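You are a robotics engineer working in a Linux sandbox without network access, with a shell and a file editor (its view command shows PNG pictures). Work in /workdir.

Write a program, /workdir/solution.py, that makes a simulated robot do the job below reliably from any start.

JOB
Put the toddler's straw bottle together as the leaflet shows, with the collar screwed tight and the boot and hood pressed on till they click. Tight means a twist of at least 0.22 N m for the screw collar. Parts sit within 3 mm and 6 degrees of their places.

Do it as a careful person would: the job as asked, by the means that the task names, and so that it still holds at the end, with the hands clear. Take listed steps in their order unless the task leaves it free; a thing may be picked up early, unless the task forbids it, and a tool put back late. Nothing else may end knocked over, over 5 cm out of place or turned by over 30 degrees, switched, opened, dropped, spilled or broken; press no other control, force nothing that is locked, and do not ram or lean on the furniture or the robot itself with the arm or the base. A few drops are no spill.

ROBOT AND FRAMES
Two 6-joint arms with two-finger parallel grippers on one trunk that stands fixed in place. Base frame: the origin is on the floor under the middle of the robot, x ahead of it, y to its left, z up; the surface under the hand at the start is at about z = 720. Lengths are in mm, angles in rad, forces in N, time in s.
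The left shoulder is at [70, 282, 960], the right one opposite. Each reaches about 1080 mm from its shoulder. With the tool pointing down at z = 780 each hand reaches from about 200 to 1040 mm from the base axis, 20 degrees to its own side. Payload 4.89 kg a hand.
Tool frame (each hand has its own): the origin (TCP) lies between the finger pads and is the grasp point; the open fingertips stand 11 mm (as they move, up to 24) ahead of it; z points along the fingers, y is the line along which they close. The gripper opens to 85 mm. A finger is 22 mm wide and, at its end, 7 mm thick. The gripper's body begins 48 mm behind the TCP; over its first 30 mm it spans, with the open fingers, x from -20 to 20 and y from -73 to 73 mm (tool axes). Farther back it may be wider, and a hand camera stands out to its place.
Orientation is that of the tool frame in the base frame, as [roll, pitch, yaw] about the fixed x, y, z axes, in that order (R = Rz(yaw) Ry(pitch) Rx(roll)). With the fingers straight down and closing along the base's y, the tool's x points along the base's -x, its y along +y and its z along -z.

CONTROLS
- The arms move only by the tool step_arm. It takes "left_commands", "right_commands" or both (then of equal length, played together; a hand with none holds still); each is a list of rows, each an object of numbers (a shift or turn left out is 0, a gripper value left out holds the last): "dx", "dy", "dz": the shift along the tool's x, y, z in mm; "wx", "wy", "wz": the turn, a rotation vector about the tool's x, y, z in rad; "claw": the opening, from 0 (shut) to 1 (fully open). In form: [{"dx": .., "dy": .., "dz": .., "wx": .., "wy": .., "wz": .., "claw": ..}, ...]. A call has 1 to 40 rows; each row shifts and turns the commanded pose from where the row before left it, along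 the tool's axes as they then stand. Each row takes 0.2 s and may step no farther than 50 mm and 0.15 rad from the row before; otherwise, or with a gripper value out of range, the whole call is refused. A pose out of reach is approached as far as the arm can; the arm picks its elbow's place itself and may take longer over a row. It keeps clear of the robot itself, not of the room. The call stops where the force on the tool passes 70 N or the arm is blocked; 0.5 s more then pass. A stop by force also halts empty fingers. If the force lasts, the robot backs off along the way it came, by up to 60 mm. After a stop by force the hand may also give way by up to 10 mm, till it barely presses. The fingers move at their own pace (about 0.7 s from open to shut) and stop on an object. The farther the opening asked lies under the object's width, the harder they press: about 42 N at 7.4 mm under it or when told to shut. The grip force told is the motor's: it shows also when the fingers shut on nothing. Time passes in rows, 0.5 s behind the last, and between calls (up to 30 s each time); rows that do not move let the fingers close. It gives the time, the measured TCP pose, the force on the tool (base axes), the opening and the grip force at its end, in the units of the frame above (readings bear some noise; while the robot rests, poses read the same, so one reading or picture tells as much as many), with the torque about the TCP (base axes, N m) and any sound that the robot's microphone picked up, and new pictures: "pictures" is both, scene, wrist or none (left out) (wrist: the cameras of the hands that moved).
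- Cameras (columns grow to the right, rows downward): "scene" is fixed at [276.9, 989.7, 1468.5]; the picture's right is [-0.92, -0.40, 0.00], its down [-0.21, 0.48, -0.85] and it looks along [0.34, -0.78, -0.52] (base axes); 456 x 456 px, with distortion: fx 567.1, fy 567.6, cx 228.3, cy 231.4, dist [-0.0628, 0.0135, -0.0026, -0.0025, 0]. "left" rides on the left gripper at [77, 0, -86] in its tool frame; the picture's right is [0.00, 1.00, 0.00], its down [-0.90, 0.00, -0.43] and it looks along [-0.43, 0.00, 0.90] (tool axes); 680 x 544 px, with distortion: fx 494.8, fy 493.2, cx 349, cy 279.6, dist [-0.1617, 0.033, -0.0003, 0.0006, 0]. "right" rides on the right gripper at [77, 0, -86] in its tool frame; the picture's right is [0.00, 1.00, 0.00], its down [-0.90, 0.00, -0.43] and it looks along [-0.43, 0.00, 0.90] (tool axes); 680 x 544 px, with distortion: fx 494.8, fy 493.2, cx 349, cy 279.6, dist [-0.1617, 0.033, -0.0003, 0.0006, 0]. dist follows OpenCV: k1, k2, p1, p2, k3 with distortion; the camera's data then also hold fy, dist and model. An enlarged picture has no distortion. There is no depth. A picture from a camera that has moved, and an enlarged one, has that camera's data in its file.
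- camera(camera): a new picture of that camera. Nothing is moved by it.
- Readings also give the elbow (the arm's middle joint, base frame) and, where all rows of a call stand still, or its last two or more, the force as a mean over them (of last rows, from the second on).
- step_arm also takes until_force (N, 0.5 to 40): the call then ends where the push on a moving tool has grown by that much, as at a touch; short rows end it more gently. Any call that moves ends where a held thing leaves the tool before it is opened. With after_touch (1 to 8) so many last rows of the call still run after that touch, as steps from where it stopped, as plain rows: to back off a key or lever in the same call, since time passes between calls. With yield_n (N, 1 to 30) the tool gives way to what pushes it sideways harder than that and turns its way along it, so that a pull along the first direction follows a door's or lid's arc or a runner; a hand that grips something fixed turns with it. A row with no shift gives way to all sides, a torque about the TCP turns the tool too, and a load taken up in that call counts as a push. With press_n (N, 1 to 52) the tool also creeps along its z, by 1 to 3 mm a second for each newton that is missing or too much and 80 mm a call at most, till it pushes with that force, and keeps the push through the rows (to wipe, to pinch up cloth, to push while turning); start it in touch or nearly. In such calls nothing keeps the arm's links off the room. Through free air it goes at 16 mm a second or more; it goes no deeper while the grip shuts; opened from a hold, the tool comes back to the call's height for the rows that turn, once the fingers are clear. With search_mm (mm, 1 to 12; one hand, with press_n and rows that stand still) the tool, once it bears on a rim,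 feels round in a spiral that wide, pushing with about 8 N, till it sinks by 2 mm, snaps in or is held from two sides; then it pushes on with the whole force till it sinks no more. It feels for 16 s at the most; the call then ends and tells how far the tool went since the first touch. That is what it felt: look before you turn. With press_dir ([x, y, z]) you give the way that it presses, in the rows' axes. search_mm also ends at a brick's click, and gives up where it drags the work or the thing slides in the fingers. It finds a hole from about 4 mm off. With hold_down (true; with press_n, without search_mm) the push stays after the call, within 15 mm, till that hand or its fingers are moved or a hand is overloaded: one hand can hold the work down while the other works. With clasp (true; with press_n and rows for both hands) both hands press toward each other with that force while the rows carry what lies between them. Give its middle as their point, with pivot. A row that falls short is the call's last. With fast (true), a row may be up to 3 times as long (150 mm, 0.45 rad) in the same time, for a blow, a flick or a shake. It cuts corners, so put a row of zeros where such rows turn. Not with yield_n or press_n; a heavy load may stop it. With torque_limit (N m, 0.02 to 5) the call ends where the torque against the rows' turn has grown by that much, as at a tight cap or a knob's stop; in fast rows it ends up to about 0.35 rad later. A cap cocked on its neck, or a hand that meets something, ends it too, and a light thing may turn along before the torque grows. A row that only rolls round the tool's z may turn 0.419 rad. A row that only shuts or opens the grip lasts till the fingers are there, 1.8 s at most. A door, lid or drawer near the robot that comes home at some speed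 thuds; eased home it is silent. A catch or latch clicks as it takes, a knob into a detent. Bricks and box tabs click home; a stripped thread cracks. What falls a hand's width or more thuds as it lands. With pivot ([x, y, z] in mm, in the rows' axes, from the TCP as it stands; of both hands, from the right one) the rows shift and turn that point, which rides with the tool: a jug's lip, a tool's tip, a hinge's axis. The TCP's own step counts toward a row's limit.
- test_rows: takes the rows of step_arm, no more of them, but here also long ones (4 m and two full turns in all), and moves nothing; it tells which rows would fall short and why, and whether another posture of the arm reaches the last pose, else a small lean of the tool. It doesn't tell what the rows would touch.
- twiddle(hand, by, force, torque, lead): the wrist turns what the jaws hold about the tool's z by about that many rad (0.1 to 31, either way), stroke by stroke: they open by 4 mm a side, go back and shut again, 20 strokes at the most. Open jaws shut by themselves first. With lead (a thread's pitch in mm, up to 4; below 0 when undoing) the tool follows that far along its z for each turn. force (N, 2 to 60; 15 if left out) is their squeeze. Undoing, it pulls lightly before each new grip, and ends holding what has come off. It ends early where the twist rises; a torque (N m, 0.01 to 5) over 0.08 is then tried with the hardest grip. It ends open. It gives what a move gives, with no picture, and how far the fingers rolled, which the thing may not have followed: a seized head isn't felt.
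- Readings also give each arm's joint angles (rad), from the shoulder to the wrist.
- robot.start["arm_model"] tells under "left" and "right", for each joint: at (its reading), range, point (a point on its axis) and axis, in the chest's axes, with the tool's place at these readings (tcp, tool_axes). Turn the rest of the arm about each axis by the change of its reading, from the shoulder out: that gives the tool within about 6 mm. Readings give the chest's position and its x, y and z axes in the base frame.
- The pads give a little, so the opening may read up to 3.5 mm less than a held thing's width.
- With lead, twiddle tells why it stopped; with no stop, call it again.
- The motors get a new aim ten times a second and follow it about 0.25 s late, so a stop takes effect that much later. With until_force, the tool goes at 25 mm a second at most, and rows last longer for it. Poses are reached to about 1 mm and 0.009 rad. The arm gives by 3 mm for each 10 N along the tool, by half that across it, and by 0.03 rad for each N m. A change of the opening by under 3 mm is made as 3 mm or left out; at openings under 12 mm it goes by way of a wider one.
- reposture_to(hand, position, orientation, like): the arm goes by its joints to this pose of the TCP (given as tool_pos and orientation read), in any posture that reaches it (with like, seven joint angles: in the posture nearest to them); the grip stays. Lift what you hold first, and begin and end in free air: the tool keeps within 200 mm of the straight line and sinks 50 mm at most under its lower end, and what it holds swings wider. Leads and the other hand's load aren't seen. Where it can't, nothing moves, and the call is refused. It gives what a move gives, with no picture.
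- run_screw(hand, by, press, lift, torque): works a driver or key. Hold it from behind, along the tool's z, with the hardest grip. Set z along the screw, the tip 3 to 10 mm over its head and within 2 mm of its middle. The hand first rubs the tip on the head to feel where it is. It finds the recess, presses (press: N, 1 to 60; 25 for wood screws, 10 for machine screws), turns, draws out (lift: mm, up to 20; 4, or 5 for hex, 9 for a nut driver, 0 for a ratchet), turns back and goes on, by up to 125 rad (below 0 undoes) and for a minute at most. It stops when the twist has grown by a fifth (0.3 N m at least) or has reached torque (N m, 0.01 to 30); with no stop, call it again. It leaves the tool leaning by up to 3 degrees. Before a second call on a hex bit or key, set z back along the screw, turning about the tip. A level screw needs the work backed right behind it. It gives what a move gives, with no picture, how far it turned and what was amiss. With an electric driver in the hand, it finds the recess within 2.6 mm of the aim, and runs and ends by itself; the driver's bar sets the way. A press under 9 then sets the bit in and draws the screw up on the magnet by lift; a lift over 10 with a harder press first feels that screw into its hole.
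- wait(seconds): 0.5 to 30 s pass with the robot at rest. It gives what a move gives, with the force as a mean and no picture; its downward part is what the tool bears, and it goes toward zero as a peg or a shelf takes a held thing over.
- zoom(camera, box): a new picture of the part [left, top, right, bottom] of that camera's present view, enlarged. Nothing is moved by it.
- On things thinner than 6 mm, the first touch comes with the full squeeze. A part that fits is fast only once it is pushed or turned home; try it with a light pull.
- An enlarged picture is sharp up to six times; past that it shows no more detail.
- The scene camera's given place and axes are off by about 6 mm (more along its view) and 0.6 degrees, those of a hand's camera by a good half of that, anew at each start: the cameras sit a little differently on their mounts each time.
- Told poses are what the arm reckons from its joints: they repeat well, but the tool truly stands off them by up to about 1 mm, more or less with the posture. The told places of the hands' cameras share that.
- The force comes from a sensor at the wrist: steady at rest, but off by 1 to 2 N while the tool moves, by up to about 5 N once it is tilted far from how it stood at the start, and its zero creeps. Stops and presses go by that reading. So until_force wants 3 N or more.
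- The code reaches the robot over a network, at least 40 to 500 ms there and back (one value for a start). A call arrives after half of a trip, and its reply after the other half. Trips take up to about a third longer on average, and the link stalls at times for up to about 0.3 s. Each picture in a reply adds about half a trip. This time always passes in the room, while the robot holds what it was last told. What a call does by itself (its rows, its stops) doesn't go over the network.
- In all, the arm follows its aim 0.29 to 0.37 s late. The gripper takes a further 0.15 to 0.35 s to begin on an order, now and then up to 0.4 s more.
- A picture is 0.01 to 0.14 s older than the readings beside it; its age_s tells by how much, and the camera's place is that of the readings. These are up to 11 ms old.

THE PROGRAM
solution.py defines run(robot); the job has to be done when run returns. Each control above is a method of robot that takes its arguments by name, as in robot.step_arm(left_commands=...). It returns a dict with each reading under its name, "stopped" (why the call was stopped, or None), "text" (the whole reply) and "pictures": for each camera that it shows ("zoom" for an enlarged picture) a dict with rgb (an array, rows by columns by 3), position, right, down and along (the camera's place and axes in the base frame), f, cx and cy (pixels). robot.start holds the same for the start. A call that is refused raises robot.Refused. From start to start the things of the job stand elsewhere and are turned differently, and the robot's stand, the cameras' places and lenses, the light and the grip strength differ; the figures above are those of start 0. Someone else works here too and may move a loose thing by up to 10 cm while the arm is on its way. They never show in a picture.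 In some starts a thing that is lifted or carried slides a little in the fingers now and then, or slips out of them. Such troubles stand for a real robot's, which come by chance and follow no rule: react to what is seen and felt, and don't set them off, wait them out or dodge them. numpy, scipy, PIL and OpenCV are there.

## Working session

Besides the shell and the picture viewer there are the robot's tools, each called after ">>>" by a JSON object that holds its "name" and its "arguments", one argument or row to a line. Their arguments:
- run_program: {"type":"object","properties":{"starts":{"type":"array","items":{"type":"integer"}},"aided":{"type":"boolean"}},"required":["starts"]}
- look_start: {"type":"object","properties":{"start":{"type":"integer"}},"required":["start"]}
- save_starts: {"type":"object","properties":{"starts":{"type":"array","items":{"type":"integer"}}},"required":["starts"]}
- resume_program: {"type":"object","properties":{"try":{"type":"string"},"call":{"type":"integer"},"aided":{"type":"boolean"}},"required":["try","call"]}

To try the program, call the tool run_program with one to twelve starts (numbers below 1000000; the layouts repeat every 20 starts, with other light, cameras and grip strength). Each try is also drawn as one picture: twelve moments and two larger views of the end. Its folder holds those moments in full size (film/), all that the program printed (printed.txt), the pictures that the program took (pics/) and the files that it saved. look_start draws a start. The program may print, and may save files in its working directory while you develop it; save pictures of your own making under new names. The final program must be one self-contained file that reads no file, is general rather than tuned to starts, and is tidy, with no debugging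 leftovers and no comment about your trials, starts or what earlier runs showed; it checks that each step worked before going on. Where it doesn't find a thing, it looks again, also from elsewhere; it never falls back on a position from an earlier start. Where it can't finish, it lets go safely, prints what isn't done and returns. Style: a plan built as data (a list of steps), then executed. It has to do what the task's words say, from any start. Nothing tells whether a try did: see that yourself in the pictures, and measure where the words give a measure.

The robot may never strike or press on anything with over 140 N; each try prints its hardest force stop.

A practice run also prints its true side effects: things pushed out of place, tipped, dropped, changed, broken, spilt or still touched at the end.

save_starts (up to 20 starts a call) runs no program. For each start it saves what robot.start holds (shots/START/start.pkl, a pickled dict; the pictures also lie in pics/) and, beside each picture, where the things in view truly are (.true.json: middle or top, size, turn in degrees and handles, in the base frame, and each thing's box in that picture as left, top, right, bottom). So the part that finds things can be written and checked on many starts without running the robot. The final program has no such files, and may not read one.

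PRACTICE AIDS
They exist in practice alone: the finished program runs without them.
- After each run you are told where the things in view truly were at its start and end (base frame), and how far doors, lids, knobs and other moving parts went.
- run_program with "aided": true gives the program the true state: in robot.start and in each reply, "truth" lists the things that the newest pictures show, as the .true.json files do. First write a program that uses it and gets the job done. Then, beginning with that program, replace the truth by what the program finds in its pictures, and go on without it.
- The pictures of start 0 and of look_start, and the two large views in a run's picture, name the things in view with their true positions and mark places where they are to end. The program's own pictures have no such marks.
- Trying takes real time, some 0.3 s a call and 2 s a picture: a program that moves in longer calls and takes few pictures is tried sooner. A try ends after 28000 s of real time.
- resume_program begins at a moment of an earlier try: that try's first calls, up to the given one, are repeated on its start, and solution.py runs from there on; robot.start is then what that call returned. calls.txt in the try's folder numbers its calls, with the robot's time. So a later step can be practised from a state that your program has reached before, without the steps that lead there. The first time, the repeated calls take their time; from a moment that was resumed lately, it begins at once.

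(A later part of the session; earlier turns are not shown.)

>>> {"name": "resume_program", "arguments": {
  "try": "027_start59",
  "call": 166
}}

```text
start 59: the program ran to its end; ended at 359 s after 54 calls; force stops 0; side effects: none; picture: runs/031_start59/film.png
truly, at the start (base frame, mm): bottle boot middle [607.0, 87.0, 733.0], turned 34.0 degrees; handle ring middle [770.0, 279.0, 760.0], turned -83.0 degrees; neck ring middle [651.0, 228.0, 734.0], turned 7.0 degrees; straw disc middle [612.0, -63.0, 736.0], turned 3.0 degrees; valve straw middle [777.0, -145.0, 795.0], turned 3.0 degrees; drinking spout middle [617.0, -153.0, 745.0], turned 3.0 degrees; toddler bottle middle [638.0, 323.0, 789.0], turned -83.0 degrees; screw collar middle [692.0, -59.0, 740.0], turned 3.0 degrees; spout hood middle [774.0, -60.0, 745.0], turned 3.0 degrees; lid parts tray middle [694.0, -104.0, 742.0], turned -87.0 degrees; straw bottle tray middle [704.0, 281.0, 756.0], turned -83.0 degrees
truly, at the end (base frame, mm): bottle boot middle [611.0, 86.0, 733.0], turned 33.0 degrees; handle ring middle [611.0, 86.0, 803.0], turned -81.0 degrees; neck ring middle [611.0, 85.0, 837.0], turned 2.0 degrees; straw disc middle [612.0, -63.0, 736.0], turned 3.0 degrees; valve straw middle [777.0, -145.0, 795.0], turned 3.0 degrees; drinking spout middle [617.0, -153.0, 745.0], turned 3.0 degrees; toddler bottle middle [611.0, 86.0, 790.0], turned -83.0 degrees; screw collar middle [692.0, -59.0, 740.0], turned 3.0 degrees; spout hood middle [774.0, -60.0, 745.0], turned 3.0 degrees
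c187 Trouble with the step 'put the neck ring on': the ring hangs on the neck.
c201 Trouble with the step 'put the neck ring on': the ring hangs on the neck.
c217 The bottle is put together.
```

```bash
cd /workdir && cut -c1-170 runs/031_start59/log.txt | grep -E "until|press|insp|!!"
```

```text
  c171 t237.6 l n17 {'until_force': 4} p[607.2, 87.0, 866.6] o[ 3.14 -0.    1.57] F[0.1, -0.1, 0.2] Mz0.02 w45.7 stopped in row 17 (left hand): the force on the tool chan
  c172 t241.6 l n16 {'press_n': 8} p[607.8, 87.3, 865.4] o[ 3.13 -0.01  1.58] F[-0.5, 0.7, 8.4] Mz0.01 w45.7  
  c176 t250.5 l n17 {'until_force': 4} p[607.4, 87.4, 875.3] o[3.14 0.   3.14] F[0.2, -0.1, 1.2] Mz0.02 w45.4 stopped in row 13 (left hand): the force on the tool changed
  c177 t254.6 l n16 {'press_n': 8} p[607.4, 86.4, 873.5] o[-3.13  0.    3.14] F[-0.9, 0.2, 8.5] Mz-0.01 w46.1  
  c181 t264.2 l n17 {'until_force': 4} p[607.3, 87.2, 867.1] o[ 3.14 -0.01  1.57] F[0.1, 0.4, 0.0] Mz0.01 w45.4 stopped in row 16 (left hand): the force on the tool chang
  c182 t268.3 l n16 {'press_n': 8} p[607.9, 87.5, 865.7] o[ 3.13 -0.01  1.57] F[-0.2, 0.6, 8.1] Mz0.0 w45.7  
  c186 t277.2 l n17 {'until_force': 4} p[607.2, 87.1, 874.3] o[3.14 0.   3.14] F[0.2, 0.0, 0.4] Mz0.03 w45.4 stopped in row 13 (left hand): the force on the tool changed 
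  c187 t281.3 l n16 {'press_n': 8} p[607.6, 87.1, 873.5] o[-3.14  0.    3.14] F[-1.1, 0.6, 8.4] Mz-0.01 w45.7  
!! Trouble with the step 'put the neck ring on': the ring hangs on the neck.
  c191 t288.4 l n17 {'until_force': 4} p[607.8, 87.0, 874.2] o[3.14 0.   3.14] F[0.3, 0.3, 0.3] Mz0.04 w45.4 stopped in row 13 (left hand): the force on the tool changed 
  c192 t292.5 l n16 {'press_n': 8} p[607.5, 86.8, 871.2] o[-3.14  0.    3.14] F[-0.9, 0.4, 6.7] Mz-0.01 w45.7  
  c194 t296.9 l n16 {'until_force': 4} p[607.4, 87.5, 870.9] o[3.14 0.   3.14] F[0.8, 0.3, 0.7] Mz0.03 w45.4 stopped in row 14 (left hand): the force on the tool changed 
  c195 t300.9 l n16 {'press_n': 8} p[607.4, 86.8, 869.7] o[-3.14  0.    3.14] F[-0.2, 0.7, 8.1] Mz-0.04 w46.1  
  c197 t305.1 l n15 {'until_force': 4} p[607.3, 87.1, 871.1] o[3.14 0.01 3.14] F[0.1, 0.1, 0.1] Mz0.01 w45.4 stopped in row 12 (left hand): the force on the tool changed 
  c198 t309.1 l n16 {'press_n': 8} p[607.3, 86.3, 870.3] o[-3.14  0.    3.14] F[0.5, 0.4, 7.7] Mz0.01 w46.1  
  c200 t313.3 l n15 {'until_force': 4} p[607.6, 86.6, 871.2] o[3.14 0.   3.14] F[0.2, 0.2, 1.2] Mz0.02 w45.4 stopped in row 13 (left hand): the force on the tool changed 
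  c201 t317.4 l n16 {'press_n': 8} p[607.7, 86.7, 869.9] o[-3.14  0.    3.14] F[0.2, 0.4, 6.2] Mz0.01 w45.7  
!! Trouble with the step 'put the neck ring on': the ring hangs on the neck.
  c205 t324.7 l n17 {'until_force': 4} p[607.5, 87.5, 870.6] o[-3.14  0.    3.14] F[0.0, 0.1, 0.5] Mz0.0 w45.4 stopped in row 15 (left hand): the force on the tool change
  c206 t328.8 l n16 {'press_n': 10} p[607.8, 87.3, 869.1] o[-3.14  0.    3.13] F[-1.2, -0.9, 10.4] Mz-0.01 w46.1  
  c208 t333.1 l n15 {'until_force': 4} p[606.9, 87.5, 871.1] o[3.14 0.   3.14] F[-0.2, 0.1, 0.8] Mz0.03 w45.4 stopped in row 13 (left hand): the force on the tool changed
  c209 t337.1 l n16 {'press_n': 10} p[607.1, 87.1, 870.0] o[-3.14  0.    3.13] F[-0.9, -0.9, 11.1] Mz-0.01 w46.4  
  c211 t341.1 l n14 {'until_force': 4} p[607.5, 87.5, 870.9] o[ 3.14 -0.    3.13] F[0.3, 0.1, -0.2] Mz0.01 w45.4 stopped in row 12 (left hand): the force on the tool chan
  c212 t345.2 l n16 {'press_n': 10} p[607.0, 86.8, 866.1] o[-3.14  0.    3.14] F[-2.3, -0.6, 9.8] Mz-0.05 w45.7  
  c214 t350.1 l n15 {'until_force': 4} p[607.4, 87.5, 861.3] o[3.14 0.   3.14] F[-0.1, 0.7, 2.6] Mz0.01 w45.4  
  #0 c217 insp ring [610.99  85.02 722.35] dtop [ 4.75 -1.97  0.19] ax [8.32 1.51] sup 0.87 fill 0.90
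!! The bottle is put together.
```

```bash
cd /workdir; ls; wc -l src/*; cat build.sh; cat src/b_parts.py
```

```text
build.sh
dev
lg.sh
mkresume.py
mont.py
pics
runs
shots
solution.py
src
start0
   85 src/a_geometry.py
  146 src/b_parts.py
  243 src/c_pictures.py
  236 src/d_hands.py
  485 src/e_job.py
   48 src/f_plan.py
 1243 total
#!/bin/bash
cd /workdir
cat src/[a-f]_*.py > solution.py
for x in "$@"; do cat dev/$x.py >> solution.py; done
python -m pyflakes solution.py 2>/dev/null | head; python -c "import ast;ast.parse(open('solution.py').read())"
# ---------------------------------------------------------------- the parts

# Each colour is a range of log(R / B) and one of log(R B / G^2).
COLOURS = {
    "green": ((-0.6, 0.25), (-3.0, -0.6)),
    "yellow": ((0.8, 4.0), (-4.0, -0.55)),
    "red": ((0.8, 2.2), (0.12, 1.0)),
    "pink": ((0.05, 0.7), (0.1, 0.55)),
    "blue": ((-1.2, -0.12), (-0.12, 0.3)),
    "pale blue": ((-0.7, 0.06), (-0.3, 0.1)),
    "white": ((-0.2, 0.42), (-0.15, 0.1)),
}


@dataclass(frozen=True)
class Part:
    colour: str
    section: tuple  # (radius, height[, "crease"]), counter-clockwise
    seat: float  # height of its foot over the boot's in the finished bottle
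    rests: tuple  # heights over the table at which it may stand while loose
    mark: tuple  # (height, radius) of its most telling patch of colour
    grip: tuple = ()  # (height of the fingertips over its foot, width there, squeeze)
    proud: float = 0.0  # how far it stands over its seat till it is pressed or screwed home
    press: float = 0.0  # the opening at which both fingertips bear on its top
    hang: tuple = (0.0, 0.0)  # (depth, radius) of what hangs below its foot


C = "crease"
PARTS = {
    "boot": Part("green", ((0, 0), (28.2, 0), (31, 2.8), (31, 26, C), (28.8, 26, C), (27.4, 24.6, C), (27.4, 5),
                           (0, 5)), seat=0, rests=(0, 4), mark=(15, 31)),
    "bottle": Part("pale blue", ((0, 0), (24.4, 0), (26.3, 0.8), (27.05, 2.6), (27.05, 102.3), (26.5, 103.5),
                                 (25.3, 104), (20.45, 104), (20.45, 130, C), (17.55, 130, C), (17.55, 3), (0, 3)),
                   seat=5, rests=(4, 0), mark=(105, 27), grip=(106, 41, 10), proud=1.3, press=31),
    "handles": Part("yellow", ((22.3, 0), (27.5, 0), (27.5, 5.9, C), (21.25, 5.9, C), (21.25, 1)),
                    seat=109, rests=(66,), mark=(3, 33), grip=(-1, 55, 5), hang=(58, 61)),
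    "ring": Part("red", ((22, 0), (25.3, 0), (25.5, 0.2), (25.5, 3.8), (25.3, 4), (22, 4), (21.3, 3.3), (21.3, 0.7)),
                 seat=115, rests=(12, 4, 0), mark=(2, 32), grip=(0, 6.5, 6.5), press=45),
    "disc": Part("white", ((4.15, 0), (15, 0), (16.8, 2.9), (16.8, 12), (20.3, 12), (20.3, 14.75, C), (8, 14.75),
                           (8, 23.9), (6.9, 25), (5.4, 25, C), (4.15, 23.75, C)),
                 seat=123, rests=(4, 0), mark=(15, 20), grip=(16, 16, 5)),
    "straw": Part("green", ((0, 0), (3.5, 0), (3.5, 129.8), (6, 129.8), (6, 140.8), (4.9, 142), (2.45, 142, C),
                            (2.45, 141), (0, 141)), seat=18, rests=(4,), mark=(136, 7), grip=(131, 12, 5)),
    "spout": Part("pink", ((9, 0), (20.3, 0), (20.3, 2.85, C), (12, 2.85), (12, 23.3), (5.6, 40.5), (3.95, 42.2),
                           (2, 42.2, C), (2, 30), (9, 22)), seat=138, rests=(4, 0), mark=(12, 20), grip=(6, 24, 5)),
    "collar": Part("blue", ((21, 0), (26.05, 0), (26.05, 24.7), (24.85, 25.9), (19.55, 25.9), (19.55, 30.9, C),
                            (18.6, 32), (13.2, 32, C), (13.2, 22.6), (21, 22.6)),
                   seat=119, rests=(4, 0), mark=(18, 28), grip=(8, 52, 10), proud=8),
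    "hood": Part("yellow", ((20, 0), (23.6, 0), (23.6, 33.6), (23.3, 36), (22.35, 38.3), (20.85, 40.2), (18.9, 41.7),
                            (16.7, 42.6), (14.25, 43), (0, 43), (0, 41), (20, 38)),
                 seat=145, rests=(4, 0), mark=(22, 24), grip=(12, 47, 5), proud=1.2),
    "stand": Part("white", ((0, 0), (8, 0), (8, 42), (0, 42)), seat=0, rests=(4,), mark=(40, 8)),
}


class Shape:
    """Parts on one axis, each at its height. Those shown give edges and faces; all of them hide what lies behind."""

    CELL = 0.1

    def __init__(self, layers, shown):
        sections = {name: np.array([p[:2] for p in PARTS[name].section]) + [0.0, z] for name, z in layers}
        self.layers = layers
        self.shown = {name: sections[name] for name in shown}
        self.radius, self.height = np.vstack(list(sections.values())).max(0)
        self.floor = min(z for _, z in layers) - 2.0
        solid = np.zeros((int((self.height - self.floor) / self.CELL) + 21, int(self.radius / self.CELL) + 21), np.uint8)
        for points in sections.values():
            cv2.fillPoly(solid, [np.round((points - [0, self.floor]) / self.CELL).astype(np.int32)], 1)
        self.solid = cv2.erode(solid, np.ones((5, 5), np.uint8)) > 0

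    def hides(self, P, eye, reach=None):
        """Which points, in the shape's frame, lie behind it."""
        steps = np.r_[0.4:4:0.4, 4:reach or math.hypot(self.height - self.floor, 2 * self.radius):1.0]
        Q = P[:, None] + unit(eye - P)[:, None] * steps[:, None]
        col = (np.hypot(Q[..., 0], Q[..., 1]) / self.CELL).astype(int).clip(0, self.solid.shape[1] - 1)
        row = ((Q[..., 2] - self.floor) / self.CELL).astype(int).clip(0, self.solid.shape[0] - 1)
        return self.solid[row, col].any(1)

    def sides(self):
        """Each side of each shown section: part, corner's index, corner, run, and its normal and the last one's."""
        for name, points in self.shown.items():
            runs = np.roll(points, -1, 0) - points
            normals = unit(runs[:, ::-1] * [1, -1])
            for i in range(len(points)):
                yield PARTS[name], i, points[i], runs[i], normals[i], normals[i - 1]

    def edges(self, eye, spacing=1.2):
        """Points and tangents of the creases and outlines that show from eye, in the shape's frame."""
        eye_r, eye_angle = math.hypot(eye[0], eye[1]) + 1e-6, math.atan2(eye[1], eye[0])
        points, tangents = [], []
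        for part, i, (r, z), run, normal, last_normal in self.sides():
            if r > 0:
                a = np.linspace(0, 2 * math.pi, max(20, int(2 * math.pi * r / spacing)), endpoint=False)
                before, after = (n[0] * (eye_r * np.cos(a - eye_angle) - r) + n[1] * (eye[2] - z) > 0
                                 for n in (last_normal, normal))
                a = a[(before != after) | (before & (len(part.section[i]) > 2))]
                points.append(np.c_[r * np.cos(a), r * np.sin(a), z + 0 * a])
                tangents.append(np.c_[-np.sin(a), np.cos(a), 0 * a])
            length = np.linalg.norm(run)
            if normal[0] > 0.1 and length > 2.5:
                cosine = (r - normal[1] * (eye[2] - z) / normal[0]) / eye_r
                if abs(cosine) < 1:
                    count = max(1, int(length / spacing * math.sqrt(eye_r / np.linalg.norm(eye - [0, 0, z]))))
                    line = [r, z] + run * ((np.arange(count) + 0.5) / count)[:, None]
                    for a in (eye_angle - math.acos(cosine), eye_angle + math.acos(cosine)):
                        spread = np.array([[math.cos(a), math.sin(a), 0], [0, 0, 1]])
                        points.append(line @ spread)
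                        tangents.append(np.tile(run / length @ spread, (count, 1)))
        P, T = np.vstack(points), np.vstack(tangents)
        visible = ~self.hides(P, eye)
        return P[visible], T[visible]

    def faces(self, eye):
        """Points on the outer faces that show from eye, with the area that each stands for and its colour."""
        a = np.linspace(0, 2 * math.pi, 36, endpoint=False)
        out = np.c_[np.cos(a), np.sin(a), 0 * a]
        points, areas, colours = [], [], []
        for part, _, corner, run, normal, _ in self.sides():
            count = math.ceil(np.linalg.norm(run) / 6)
            for r, z in corner + run * ((np.arange(count) + 0.5) / count)[:, None]:
                P = r * out + z * UP
                facing = (unit(eye - P) * (normal[0] * out + normal[1] * UP)).sum(1)
                points.append(P)
                areas.append(facing * r * np.linalg.norm(run) / count * (normal[0] > -0.1))
                colours += [part.colour] * len(P)
        P, area = np.vstack(points), np.concatenate(areas)
        visible = area > 0
        visible[visible] = ~self.hides(P[visible], eye)
        return P[visible], area[visible], np.array(colours)[visible]


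@lru_cache(maxsize=64)
def shape_of(layers, shown=None):
    return Shape(layers, shown or tuple(name for name, _ in layers))


def alone(name):
    return shape_of(((name, 0.0),))


def standing(name):
    """A loose part as it stands on its tray: the straw has its foot in a stand."""
    return shape_of((("stand", 0.0), (name, 0.0)), (name,)) if name == "straw" else alone(name)
```

```bash
cd /workdir; cat src/e_job.py | head -420
```

```text
# ---------------------------------------------------------------- the job

TABLE = 720.0
PARKING = {"left": (430.0, 380.0, 1060.0), "right": (430.0, -380.0, 1060.0)}
LOOSE_PARTS = {"left": ("bottle", "handles", "ring"), "right": ("disc", "straw", "spout", "collar", "hood")}
LOOKOUTS = {"left": (770.0, 220.0), "right": (780.0, -160.0)}
FURTHER_LOOKOUTS = ((680, 30), (800, 30), (560, 180), (560, -180), (720, 400), (720, -380), (430, 0))
GAUGING_VIEWS = ((380, 0, 0), (290, 1.3, 0), (220, 0, 0), (290, -1.3, 0), (290, 0, -0.35), (260, 0, 0.45))
HANDLES_BEARING = math.radians(84)  # give or take 0.42, this lets the left hand hold the bottle under the handles
YAWS = (0.0, 0.5, -0.5, 1.0, -1.0, 1.5, -1.5)
RING_YAWS = (-1.57, 1.57, -1.0, 1.0, 0.0)
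UPRIGHT = (0.003, 0.003)
PLAY = 2.2  # how far off its height a part may seem and still count as in its place
PITCH, STROKE, TIGHT = 4.0, 3.0, 0.36
ATTEMPTS = 6
WIGGLE = [{"dx": 0.9 * math.cos(k * math.pi / 4), "dy": 0.9 * math.sin(k * math.pi / 4)} for k in (*range(8), *range(4, 12))]


class Job:
    """What is known of the table, and the skills that the plan is made of."""

    def __init__(self, robot):
        self.hands = {side: Hand(robot, side) for side in PARKING}
        self.loose = {}
        self.layers = (("boot", 0.0),)
        self.stack = None
        self.bearing = HANDLES_BEARING
        self.attempt = 0

    # ---- getting about

    def obstacles(self, skip=None):
        """Upright cylinders (x, y, radius, top) round everything known to stand on the table."""
        things = [(name, pose) for name, pose in self.loose.items() if name != skip]
        if self.stack is not None and skip != "stack":
            things += [(name, self.stack.raised(z)) for name, z in self.layers]
        return np.array([(*pose.at(alone(name).height * s)[:2], max(alone(name).radius, PARTS[name].hang[1]),
                          max(pose.foot[2] + alone(name).radius * math.sin(pose.tilt), pose.at(alone(name).height)[2]))
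                         for name, pose in things for s in (0, 0.5, 1)] + [(0, 0, 0, TABLE)])

    def clearance(self, place, axes, opening, skip=None):
        balls, things = hand_balls(opening), self.obstacles(skip)
        centres = place + balls[:, :3] @ axes.T
        beside = np.linalg.norm(centres[:, None, :2] - things[:, :2], axis=-1) - things[:, 2]
        above = centres[:, 2:] - things[:, 3]
        return (np.hypot(beside.clip(0), above.clip(0)) - balls[:, 3:]).min()

    def travel(self, hand, place, axes):
        """Go to a pose: up, across above everything on the table, and down."""
        if not hand.reaches(place, axes):
            raise Retry(f"the {hand.side} hand does not reach its place")
        below = 40.0
        if hand.load:
            below = max(below, hand.load.pose.foot[2] + PARTS[hand.load.name].hang[0] + 5)
        legs = [(place, axes)]
        if np.linalg.norm((place - hand.aim)[:2]) > 12 or np.linalg.norm(turn_vector(hand.axes.T @ axes)) > 0.1:
            level = max(self.obstacles()[:, 3].max(), TABLE + 150) + below + 20
            corners = ((hand.aim, hand.axes), (place, axes))
            legs = [hand.drawn_in(np.r_[p[:2], level], a) for p, a in corners if p[2] < level - 1] + legs
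        for leg in legs:
            if hand.move(*leg):
                raise Retry(f"the {hand.side} hand was stopped on its way")
        if np.linalg.norm(hand.aim - place) > 10:
            raise Retry(f"the {hand.side} hand fell short of its place")

    def park(self, hand):
        if np.linalg.norm(hand.aim - PARKING[hand.side]) > 5:
            self.travel(hand, np.array(PARKING[hand.side]), fingers_down())

    def use(self, side):
        """The hand of a side, with the other one out of its way."""
        for hand in self.hands.values():
            if hand.side != side:
                self.park(hand)
        return self.hands[side]

    def viewpoint(self, hand, point, distance, yaw=0.0, lean=0.0):
        """A tool pose that points the camera at a point, as nearly as asked as there is room and reach for."""
        for tip in np.arange(0.0, 0.9, 0.05):
            swing = turn(tip * np.cross(UP, hand.homeward(point)))
            for farther in range(0, 200, 15):
                place, axes = (swing @ a for a in eye_pose(distance + farther, yaw, lean))
                if self.clearance(point + place, axes, hand.opening) > 15:
                    break
            if hand.reaches(point + place, axes):
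                break
        return point + place, axes

    def look_at(self, hand, point, distance, yaw=0.0, lean=0.0):
        self.travel(hand, *self.viewpoint(hand, point, distance, yaw, lean))

    # ---- finding things

    def spot(self, hand, view, shape, rests):
        """A shape's pose if a wide picture shows it and an enlarged one bears that out."""
        for rest in rests:
            for guess in sightings(view, shape, TABLE + rest, hand.hidden(view))[:3]:
                found = hand.measure(shape, guess.pose, [6, 6, 2, 0.03, 0.03], 5.0)
                if found.sure:
                    return found.pose
        return None

    def search(self, hand, shape, rests, near=None):
        """Look for a shape from one lookout after another, first where it was last seen."""
        points = [LOOKOUTS[hand.side], *LOOKOUTS.values(), *FURTHER_LOOKOUTS]
        views = ([(near.foot[:2], 0.0)] if near else []) + [(p, 0.0) for p in dict.fromkeys(points)]
        for point, yaw in views + [(p, 0.9) for p in LOOKOUTS.values()]:
            self.look_at(hand, np.r_[point, TABLE], 450, yaw, -0.3)
            pose = self.spot(hand, hand.wide(), shape, rests)
            if pose is not None:
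                return pose
        raise Stuck(f"the {shape.layers[-1][0]} is nowhere to be seen")

    def find_stack(self, hand):
        foot = self.search(hand, shape_of(self.layers), PARTS["boot"].rests, self.stack).foot
        self.stack = Pose([foot[0], foot[1], np.clip(foot[2], TABLE, TABLE + max(PARTS["boot"].rests))])

    def survey(self, step):
        """Note where the parts on a hand's side stand."""
        hand = self.use(step.side)
        self.look_at(hand, np.r_[LOOKOUTS[step.side], TABLE], 450, 0.0, -0.3)
        view = hand.wide()
        for name in LOOSE_PARTS[step.side]:
            pose = self.spot(hand, view, standing(name), PARTS[name].rests[:1])
            if pose is not None:
                self.loose[name] = pose

    def gauge_camera(self, step):
        """Measure how a hand's camera sits on its mount, with the boot as the target."""
        hand = self.use(step.side)
        self.find_stack(hand)
        shape, views = alone("boot"), []
        middle = self.stack.at(shape.height / 2)
        for distance, yaw, lean in GAUGING_VIEWS:
            self.look_at(hand, middle, distance, yaw, lean)
            views.append(hand.zoom(middle, shape.radius + 16))
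        mount, pose, misfit = solve_mount(shape, self.stack, views)
        if misfit > 3 + self.attempt:
            raise Retry("the pictures of the boot do not agree")
        hand.mount, self.stack = mount, pose

    def locate(self, hand, name):
        """Bring the hand over a loose part and measure its pose from there."""
        shape = standing(name)
        hand.claw(2 * shape.radius + 20)
        for _ in range(3):
            if name not in self.loose:
                self.loose[name] = self.search(hand, shape, PARTS[name].rests)
            pose = self.loose[name]
            self.look_at(hand, pose.at(shape.height), 180)
            found = hand.measure(shape, pose, [8, 8, 2, 0.02, 0.02], 10.0)
            if found.sure:
                self.loose[name] = found.pose if found.pose.tilt > 0.04 else found.pose.righted(shape.height)
                return self.loose[name]
            self.loose[name] = self.search(hand, shape, PARTS[name].rests, self.loose.pop(name))
        raise Retry(f"the {name} cannot be measured")

    def measure_stack(self, hand, shown):
        """Look at the stack from above and measure the pose of some of its parts."""
        shape = shape_of(self.layers, shown)
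        hand.claw(72)
        for _ in range(2):
            self.travel(hand, self.stack.at(shape.height + 70), fingers_down())
            found = hand.measure(shape, self.stack, [4, 4, 3, 0.02, 0.02], 6.0, depth=45)
            if found.holds:
                return found.pose
            self.find_stack(hand)
        raise Retry("the stack cannot be measured")

    # ---- taking a part and fitting it

    def grip(self, hand, name, pose, yaws, skip):
        """Shut the fingers on a standing part, at the first of some yaws that has room."""
        tip, width, squeeze = PARTS[name].grip
        by_wall = name == "ring"
        opening = width + (9.5 if by_wall else 12.0)
        grips = []
        for yaw in yaws:
            for lean in (0.0, 0.15, 0.3):
                axes = pose.frame @ fingers_down(yaw, lean)
                place = pose.at(tip + 11 * math.sin(lean)) + axes @ [0, 22.0 * by_wall, -tip_reach(width)]
                if hand.reaches(place + 60 * UP, axes):
                    grips.append((min(self.clearance(place, axes, opening, skip), 20.0) - lean, yaw, place, axes))
                    break
        if not grips:
            raise Retry(f"the {name} is out of reach")
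        grips.sort(key=lambda grip: -grip[0])
        grips = [grip for grip in grips if grip[0] > min(grips[0][0], 10.0) - 1]
        _, yaw, place, axes = grips[self.attempt // 2 % len(grips)]
        hand.claw(opening)
        self.travel(hand, place + (alone(name).height - tip + 27) * pose.axis, axes)
        if hand.move(place + 4 * by_wall * pose.axis, step=8, until_force=5):
            raise Retry(f"the fingers met something on their way to the {name}")
        if by_wall:
            hand.move(place - 2.5 * pose.axis, step=1, until_force=3)
        hand.claw(width - squeeze)
        if abs(hand.opening - width) > 3.2:
            raise Retry(f"the fingers did not shut on the {name}")
        hand.load = Load(name, pose.seen_from(*hand.measured()), pose, hand.opening, yaw)

    def take(self, hand, name):
        """Find a loose part, grip it and lift it off its tray."""
        pose = self.locate(hand, name)
        if name == "handles":
            bearing = nearest_turn(handles_bearing(hand.zoom(pose.foot, 50), pose), self.bearing, math.pi)
            self.grip(hand, name, pose, (bearing, bearing - math.pi), name)
            hand.load.yaw += self.bearing - bearing
        else:
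            self.grip(hand, name, pose, RING_YAWS if name == "ring" else YAWS, name)
        hand.lift(6, step=2)
        hand.lift(max(45.0, PARTS[name].hang[0] + 10), step=15)

    def put_back(self, hand):
        """Set the load down where it was taken from."""
        place, axes = hand.carrying(hand.load.origin)
        self.travel(hand, place + 60 * UP, axes)
        hand.move(place - 4 * UP, step=3, until_force=3.5)
        hand.let_go()

    def sight(self, hand, step):
        """Carry the load next to the stack's top and measure where each of the two is."""
        name, guide = hand.load.name, shape_of(self.layers, (step.guide,))
        for _ in range(3):
            place, axes = hand.carrying(self.stack.raised(step.entry + max(50.0, PARTS[name].hang[0] + 15)))
            self.travel(hand, *hand.drawn_in(place - 25 * axes[:, 0], axes))
            if not hand.measure_load(10.0, 0.5).holds:
                raise Retry(f"the {name} does not show in the fingers")
            found = hand.measure(guide, self.stack, [5, 5, 1, *UPRIGHT], 6.0, depth=35)
            if found.holds:
                self.stack = found.pose.righted(step.entry)
                return
            self.find_stack(hand)
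        raise Retry("the top of the stack cannot be measured")

    def line_up(self, hand, step):
        """Bring the load's foot just over its way into the stack; returns its height there, or None if it failed."""
        place, axes = hand.carrying(self.stack.raised(step.entry + 10))
        hand.move(np.r_[place[:2], hand.aim[2]], axes)
        for _ in range(3):
            if hand.move(*hand.carrying(self.stack.raised(step.entry + 10)), step=10, until_force=4):
                return None
            held = hand.measure_load()
            found = hand.measure(shape_of(self.layers, (step.guide,)), self.stack, [1, 1, 0.1, 0.001, 0.001], depth=35)
            if not (held.holds and found.holds):
                return None
            error = found.pose.at(step.entry + 2) - held.pose.foot
            if held.pose.tilt < 0.03 and np.linalg.norm(error[:2]) < 3:
                height = hand.measured()[0][2] - (held.pose.foot[2] - self.stack.foot[2])
                hand.move(hand.aim + error, step=4, until_force=4)
                return height
        return None

    def insert(self, hand, step):
        """Lower the load into its place on the stack till it bears there."""
        part = PARTS[step.part]
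        rest = step.entry if step.dropped_in else part.seat + part.proud
        depth = step.entry - rest
        for _ in range(4):
            self.sight(hand, step)
            floor = self.line_up(hand, step)
            if floor is not None:
                touched = hand.lift(-depth - 7, step=2 if depth < 50 else 4, until_force=3.5)
                for rows in ([{"dz": 0.0}] * 12, WIGGLE) if step.push else ():
                    if touched and PLAY < hand.measured()[0][2] - floor - rest < depth + 1:
                        hand.play(rows, press_n=step.push)
                if touched and -4 < hand.measured()[0][2] - floor - rest < PLAY:
                    return
            hand.lift(6, step=3)
        raise Retry(f"the {step.part} does not go into its place")

    def ease_down(self, hand, name):
        """Push a ring down the neck with both fingertips, rocking it past the thread that it may hang on."""
        part = PARTS[name]
        tips = self.stack.at(part.seat + alone(name).height + tip_reach(part.press))
        hand.claw(part.press)
        for yaw in (hand.yaw, 0.0, hand.yaw, 0.0):
            self.travel(hand, tips + 32 * UP, fingers_down(yaw))
            hand.move(tips - 2 * UP, step=2, until_force=4)
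            if hand.measured()[0][2] - tips[2] > PLAY:
                hand.play(WIGGLE, press_n=6 + 2 * self.attempt)
            if hand.measured()[0][2] - tips[2] < PLAY:
                return
        raise Retry(f"the {name} hangs on the neck")

    def sits_right(self, hand, step):
        """Look at a part that was let go on the stack: is it level and as far down as it should be?"""
        name = step.part
        height, seat = alone(name).height, PARTS[name].seat + PARTS[name].proud
        if step.dropped_in:
            self.ease_down(hand, name)
        self.travel(hand, self.stack.at(max(shape_of(self.layers).height, seat + height) + 70), fingers_down(hand.yaw))
        hand.claw(72)
        view = hand.zoom([self.stack.at(max(seat, seat + height - 35)), self.stack.at(seat + height + 15)],
                         alone(name).radius + 9)
        best = Fit(self.stack)
        for z in seat + np.array([0, 6, 12, 18]):
            shape = shape_of(self.layers + ((name, z),), (name,))
            found = fit(view, shape, self.stack, [3, 3, 3, 0.04, 0.04], 5.0, hand.hidden(view))
            pose = found.pose.raised(z)
            error = pose.at(height) - self.stack.at(seat + height)
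            if found.score > 0.7 and abs(error[2]) < PLAY and pose.tilt < 0.08:
                self.stack = Pose(self.stack.foot + error * [1, 1, 0])
                return True
            if found.sure and found.score > best.score:
                best, self.loose[name] = found, pose
        return False

    def add(self, step):
        """Take a part, bring it into its place, let it go there and count it to the stack."""
        hand, name = self.use(step.side), step.part
        lost_there = self.attempt > 0 and np.linalg.norm((hand.aim - self.stack.foot)[:2]) < 60
        if not (lost_there and self.sits_right(hand, step)):
            self.take(hand, name)
            self.insert(hand, step)
            hand.let_go(7.5 if step.dropped_in else 12.0)
            if not self.sits_right(hand, step):
                raise Retry(f"the {name} does not sit right")
        self.loose.pop(name, None)
        self.layers += ((name, PARTS[name].seat + PARTS[name].proud),)

    def count_home(self, name):
        self.layers = self.layers[:-1] + ((name, PARTS[name].seat),)

    def press_on(self, step):
        """Press the top part down with the fingertips, harder and harder till it clicks."""
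        hand, opening = self.use(step.side), PARTS[step.part].press
        top = self.measure_stack(hand, (step.part,)).at(shape_of(self.layers).height) + tip_reach(opening) * UP
        hand.claw(opening)
        hand.move(top + 8 * UP, fingers_down())
        hand.sounds = ""
        if not hand.move(top - 6 * UP, step=2, until_force=4):
            raise Retry(f"the fingers missed the {step.part}")
        for force in (15, 25, 35, 42, 48, 52):
            hand.play([{"dz": 0.0}] * 8, press_n=force)
            if "snap" in hand.sounds:
                hand.lift(30, step=6)
                return self.count_home(step.part)
        raise Retry(f"the {step.part} did not click")

    # ---- holding the bottle and screwing its collar down

    def read_print(self, hand):
        """Work out from the bottle's print which way the handles are to point."""
        bottle = self.stack.raised(PARTS["bottle"].seat)
        self.look_at(hand, bottle.at(65), 330, 0.0, 0.5)
        bearing = print_bearing(hand.zoom(bottle.at(65), 35), bottle)
        self.bearing = HANDLES_BEARING if bearing is None else nearest_turn(bearing, HANDLES_BEARING, math.pi / 2)

    def way_into_reach(self):
        """The shortest shift of the stack to a free place over which both hands have reach to spare."""
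        def suits(shift, spare):
            point = self.stack.at(315) + shift
            return all(hand.reaches(point - spare * hand.homeward(point), fingers_down()) for hand in self.hands.values())

        if suits(np.zeros(3), 12):
            return np.zeros(3)
        others = self.obstacles(skip="stack")
        shifts = np.mgrid[-250:100:5, -200:200:5, 0:1].reshape(3, -1).T
        room = (np.linalg.norm((self.stack.foot + shifts)[:, None, :2] - others[:, :2], axis=-1) - others[:, 2]).min(1)
        cost = np.linalg.norm(shifts, axis=1) + 10 * (90 - room).clip(0)
        return next((shift for shift in shifts[np.argsort(cost)] if suits(shift, 22)), np.zeros(3))

    def set_bottle_right(self, step):
        """Move and turn the bottle, if the hands could not work on it as it stands."""
        hand = self.use(step.side)
        for _ in range(3):
            self.stack = self.measure_stack(hand, ("bottle",)).righted(120)
            self.read_print(hand)
            shift, swing = self.way_into_reach(), HANDLES_BEARING - self.bearing
            if not shift.any() and abs(swing) < 0.42:
                return
            self.grip(hand, "bottle", self.stack.raised(PARTS["bottle"].seat), YAWS, "stack")
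            hand.load.origin = None
            hand.lift(18, step=6)
            start = hand.aim
            hand.move(start + shift, turn(swing * UP) @ hand.axes, step=12, until_force=5)
            self.stack = Pose(self.stack.foot + hand.aim - start)
            hand.lift(-30, step=2, until_force=3.5)
            hand.let_go()
        raise Retry("the bottle does not stand as the hands need it")

    def hold_bottle(self, step):
        """Grip the bottle from the side, with the fingers under its handles."""
        hand = self.use(step.side)
        self.measure_stack(hand, ("collar",))
        ring = self.stack.raised(PARTS["handles"].seat)
        self.bearing = nearest_turn(handles_bearing(hand.zoom(ring.foot, 50), ring), HANDLES_BEARING, math.pi)
        axes = fingers_down(self.bearing - math.pi / 2, math.radians(63))
        back = -70 * unit(axes[:, 2] * [1, 1, 0]) - 8 * axes[:, 2]
        hand.claw(63)
        self.travel(hand, self.stack.at(182) + back, axes)
        if hand.move(self.stack.at(82) + back, step=20, until_force=5):
            raise Retry("the holding hand met something on its way down")
        found = hand.measure(shape_of(self.layers, ("boot", "bottle")), self.stack, [1, 1, 0.5, 0.002, 0.002], 3.0)
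        if found.support < 0.45:
            raise Retry("the bottle does not show ahead of the holding hand")
        self.stack = found.pose.righted(82)
        hand.way_out = hand.aim
        if hand.move(self.stack.at(82) - 8 * axes[:, 2], step=10, until_force=4):
            raise Retry("the holding hand met something at the bottle")
        hand.claw(40)
        if abs(hand.opening - 54) > 3:
            raise Retry("the holding hand did not shut on the bottle")

    def let_bottle_go(self, step):
        self.withdraw(self.use(step.side))

    def screw_tight(self, step):
        """Turn the collar down stroke by stroke and tighten it by the twist that the wrist feels."""
        hand, part = self.hands[step.side], PARTS[step.part]
        tip, width, _ = part.grip
        shape, pose, height = shape_of(self.layers, (step.part,)), self.stack, self.layers[-1][1]
        for _ in range(10):
            hand.claw(width + 10)
            self.travel(hand, pose.at(height + tip + tip_reach(width) + 3), fingers_down(STROKE / 2))
            found = hand.measure(shape, pose, [2, 2, 3, 0.01, 0.01], 3.0)
            if not found.holds:
                raise Retry("the collar does not show between the fingers")
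            hand.move(found.pose.at(height + tip + tip_reach(width)))
            hand.play([{}] * 3)
```

```bash
cd /workdir; cat src/e_job.py | tail -n +421; cat src/f_plan.py
```

```text
            zero = hand.read("moment")[2]
            hand.claw(width - 22)
            stopped = hand.play([{"wz": STROKE / 24}] * 24, press_n=5, torque_limit=0.1)
            pose = found.pose.raised(-PITCH * (STROKE / 2 - hand.yaw) / (2 * math.pi))
            if stopped and pose.at(height)[2] - self.stack.at(part.seat)[2] > 3.0:
                print("The collar binds before it is down; turning it back.")
                hand.play([{"wz": -0.125, "dz": -PITCH * 0.125 / (2 * math.pi)}] * 16)
            elif stopped and self.tighten(hand, zero):
                hand.let_go()
                return self.count_home(step.part)
        raise Retry("the collar does not come tight")

    def tighten(self, hand, zero):
        """Turn on in small steps till the twist stays above what counts as tight."""
        twists = []
        for _ in range(25):
            hand.play([{"wz": 0.025}, {}, {}])
            twists.append(hand.read("moment")[2] - zero)
            if len(twists) > 1 and min(twists[-2:]) > TIGHT:
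                return True
        return False

    # ---- ending a step, and the job

    def check_bottle(self, step):
        """See that the finished bottle stands upright and as tall as it should."""
        pose = self.measure_stack(self.use(step.side), (step.part,))
        if pose.tilt > 0.08 or abs(pose.foot[2] - self.stack.foot[2]) > 3:
            raise Retry("the finished bottle does not look right")

    def withdraw(self, hand):
        """Take a hand out of the work: what it carries set down, back from the bottle's side, and up."""
        if hand.load and hand.load.origin:
            self.put_back(hand)
        elif hand.load:
            hand.lift(-30, step=2, until_force=3.5)
        if hand.read("gripper_force") > 3:
            hand.release(9.0)
        if hand.way_out is not None:
            hand.move(hand.way_out, step=15)
            hand.way_out = None
        hand.move(*hand.drawn_in(np.r_[hand.aim[:2], min(hand.aim[2] + 60, 1060)], hand.axes), step=15)

    def carry_out(self, step):
        """Do a step of the plan, again if an attempt goes wrong."""
        for attempt in range(ATTEMPTS):
            self.attempt = attempt
            try:
                if attempt:
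                    self.withdraw(self.hands[step.side])
                return step.skill(self, step)
            except Retry as trouble:
                print(f"Trouble with the step '{step.title}': {trouble}.")
        raise Stuck("too many attempts failed")

    def clear_away(self):
        """Let go of everything and take both hands clear of the work."""
        for hand in sorted(self.hands.values(), key=lambda hand: hand.way_out is not None):
            for _ in range(3):
                try:
                    self.withdraw(hand)
                    self.park(hand)
                    break
                except Retry as trouble:
                    print(f"Trouble in clearing away: {trouble}.")

# ---------------------------------------------------------------- the plan

@dataclass(frozen=True)
class Step:
    title: str
    skill: object
    side: str
    part: str = ""
    guide: str = ""  # the part of the stack by which the hand aims
    entry: float = 0.0  # height over the boot's foot at which the part's foot meets the stack
    push: float = 0.0  # force that helps it over an edge that it catches on
    dropped_in: bool = False  # the fingers have no room to bring it all the way down


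PLAN = (
    Step("gauge the right camera", Job.gauge_camera, "right"),
    Step("find the lid's parts", Job.survey, "right"),
    Step("gauge the left camera", Job.gauge_camera, "left"),
    Step("find the body's parts", Job.survey, "left"),
    Step("stand the bottle in the boot", Job.add, "left", "bottle", guide="boot", entry=26, push=8),
    Step("press the boot on till it clicks", Job.press_on, "left", "bottle"),
    Step("set the bottle right for both hands", Job.set_bottle_right, "left"),
    Step("put the handles on", Job.add, "left", "handles", guide="bottle", entry=135, push=8),
    Step("put the neck ring on", Job.add, "left", "ring", guide="bottle", entry=135, dropped_in=True),
    Step("put the disc in", Job.add, "right", "disc", guide="bottle", entry=135, push=8),
    Step("put the straw in", Job.add, "right", "straw", guide="disc", entry=148),
    Step("put the spout on", Job.add, "right", "spout", guide="disc", entry=160, push=8),
    Step("put the collar on", Job.add, "right", "collar", guide="spout", entry=180, push=8),
    Step("hold the bottle", Job.hold_bottle, "left"),
    Step("screw the collar tight", Job.screw_tight, "right", "collar"),
    Step("let the bottle go", Job.let_bottle_go, "left"),
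    Step("put the hood on", Job.add, "right", "hood", guide="collar", entry=180, push=8),
    Step("press the hood on till it clicks", Job.press_on, "right", "hood"),
    Step("check the finished bottle", Job.check_bottle, "right", "hood"),
)


def run(robot):
    job, todo = Job(robot), list(PLAN)
    try:
        while todo:
            job.carry_out(todo[0])
            todo.pop(0)
        print("The bottle is put together.")
    except (Stuck, robot.Refused) as trouble:
        print(f"Stopped: {trouble}. Not done: {'; '.join(step.title for step in todo)}.")
    job.clear_away()
```

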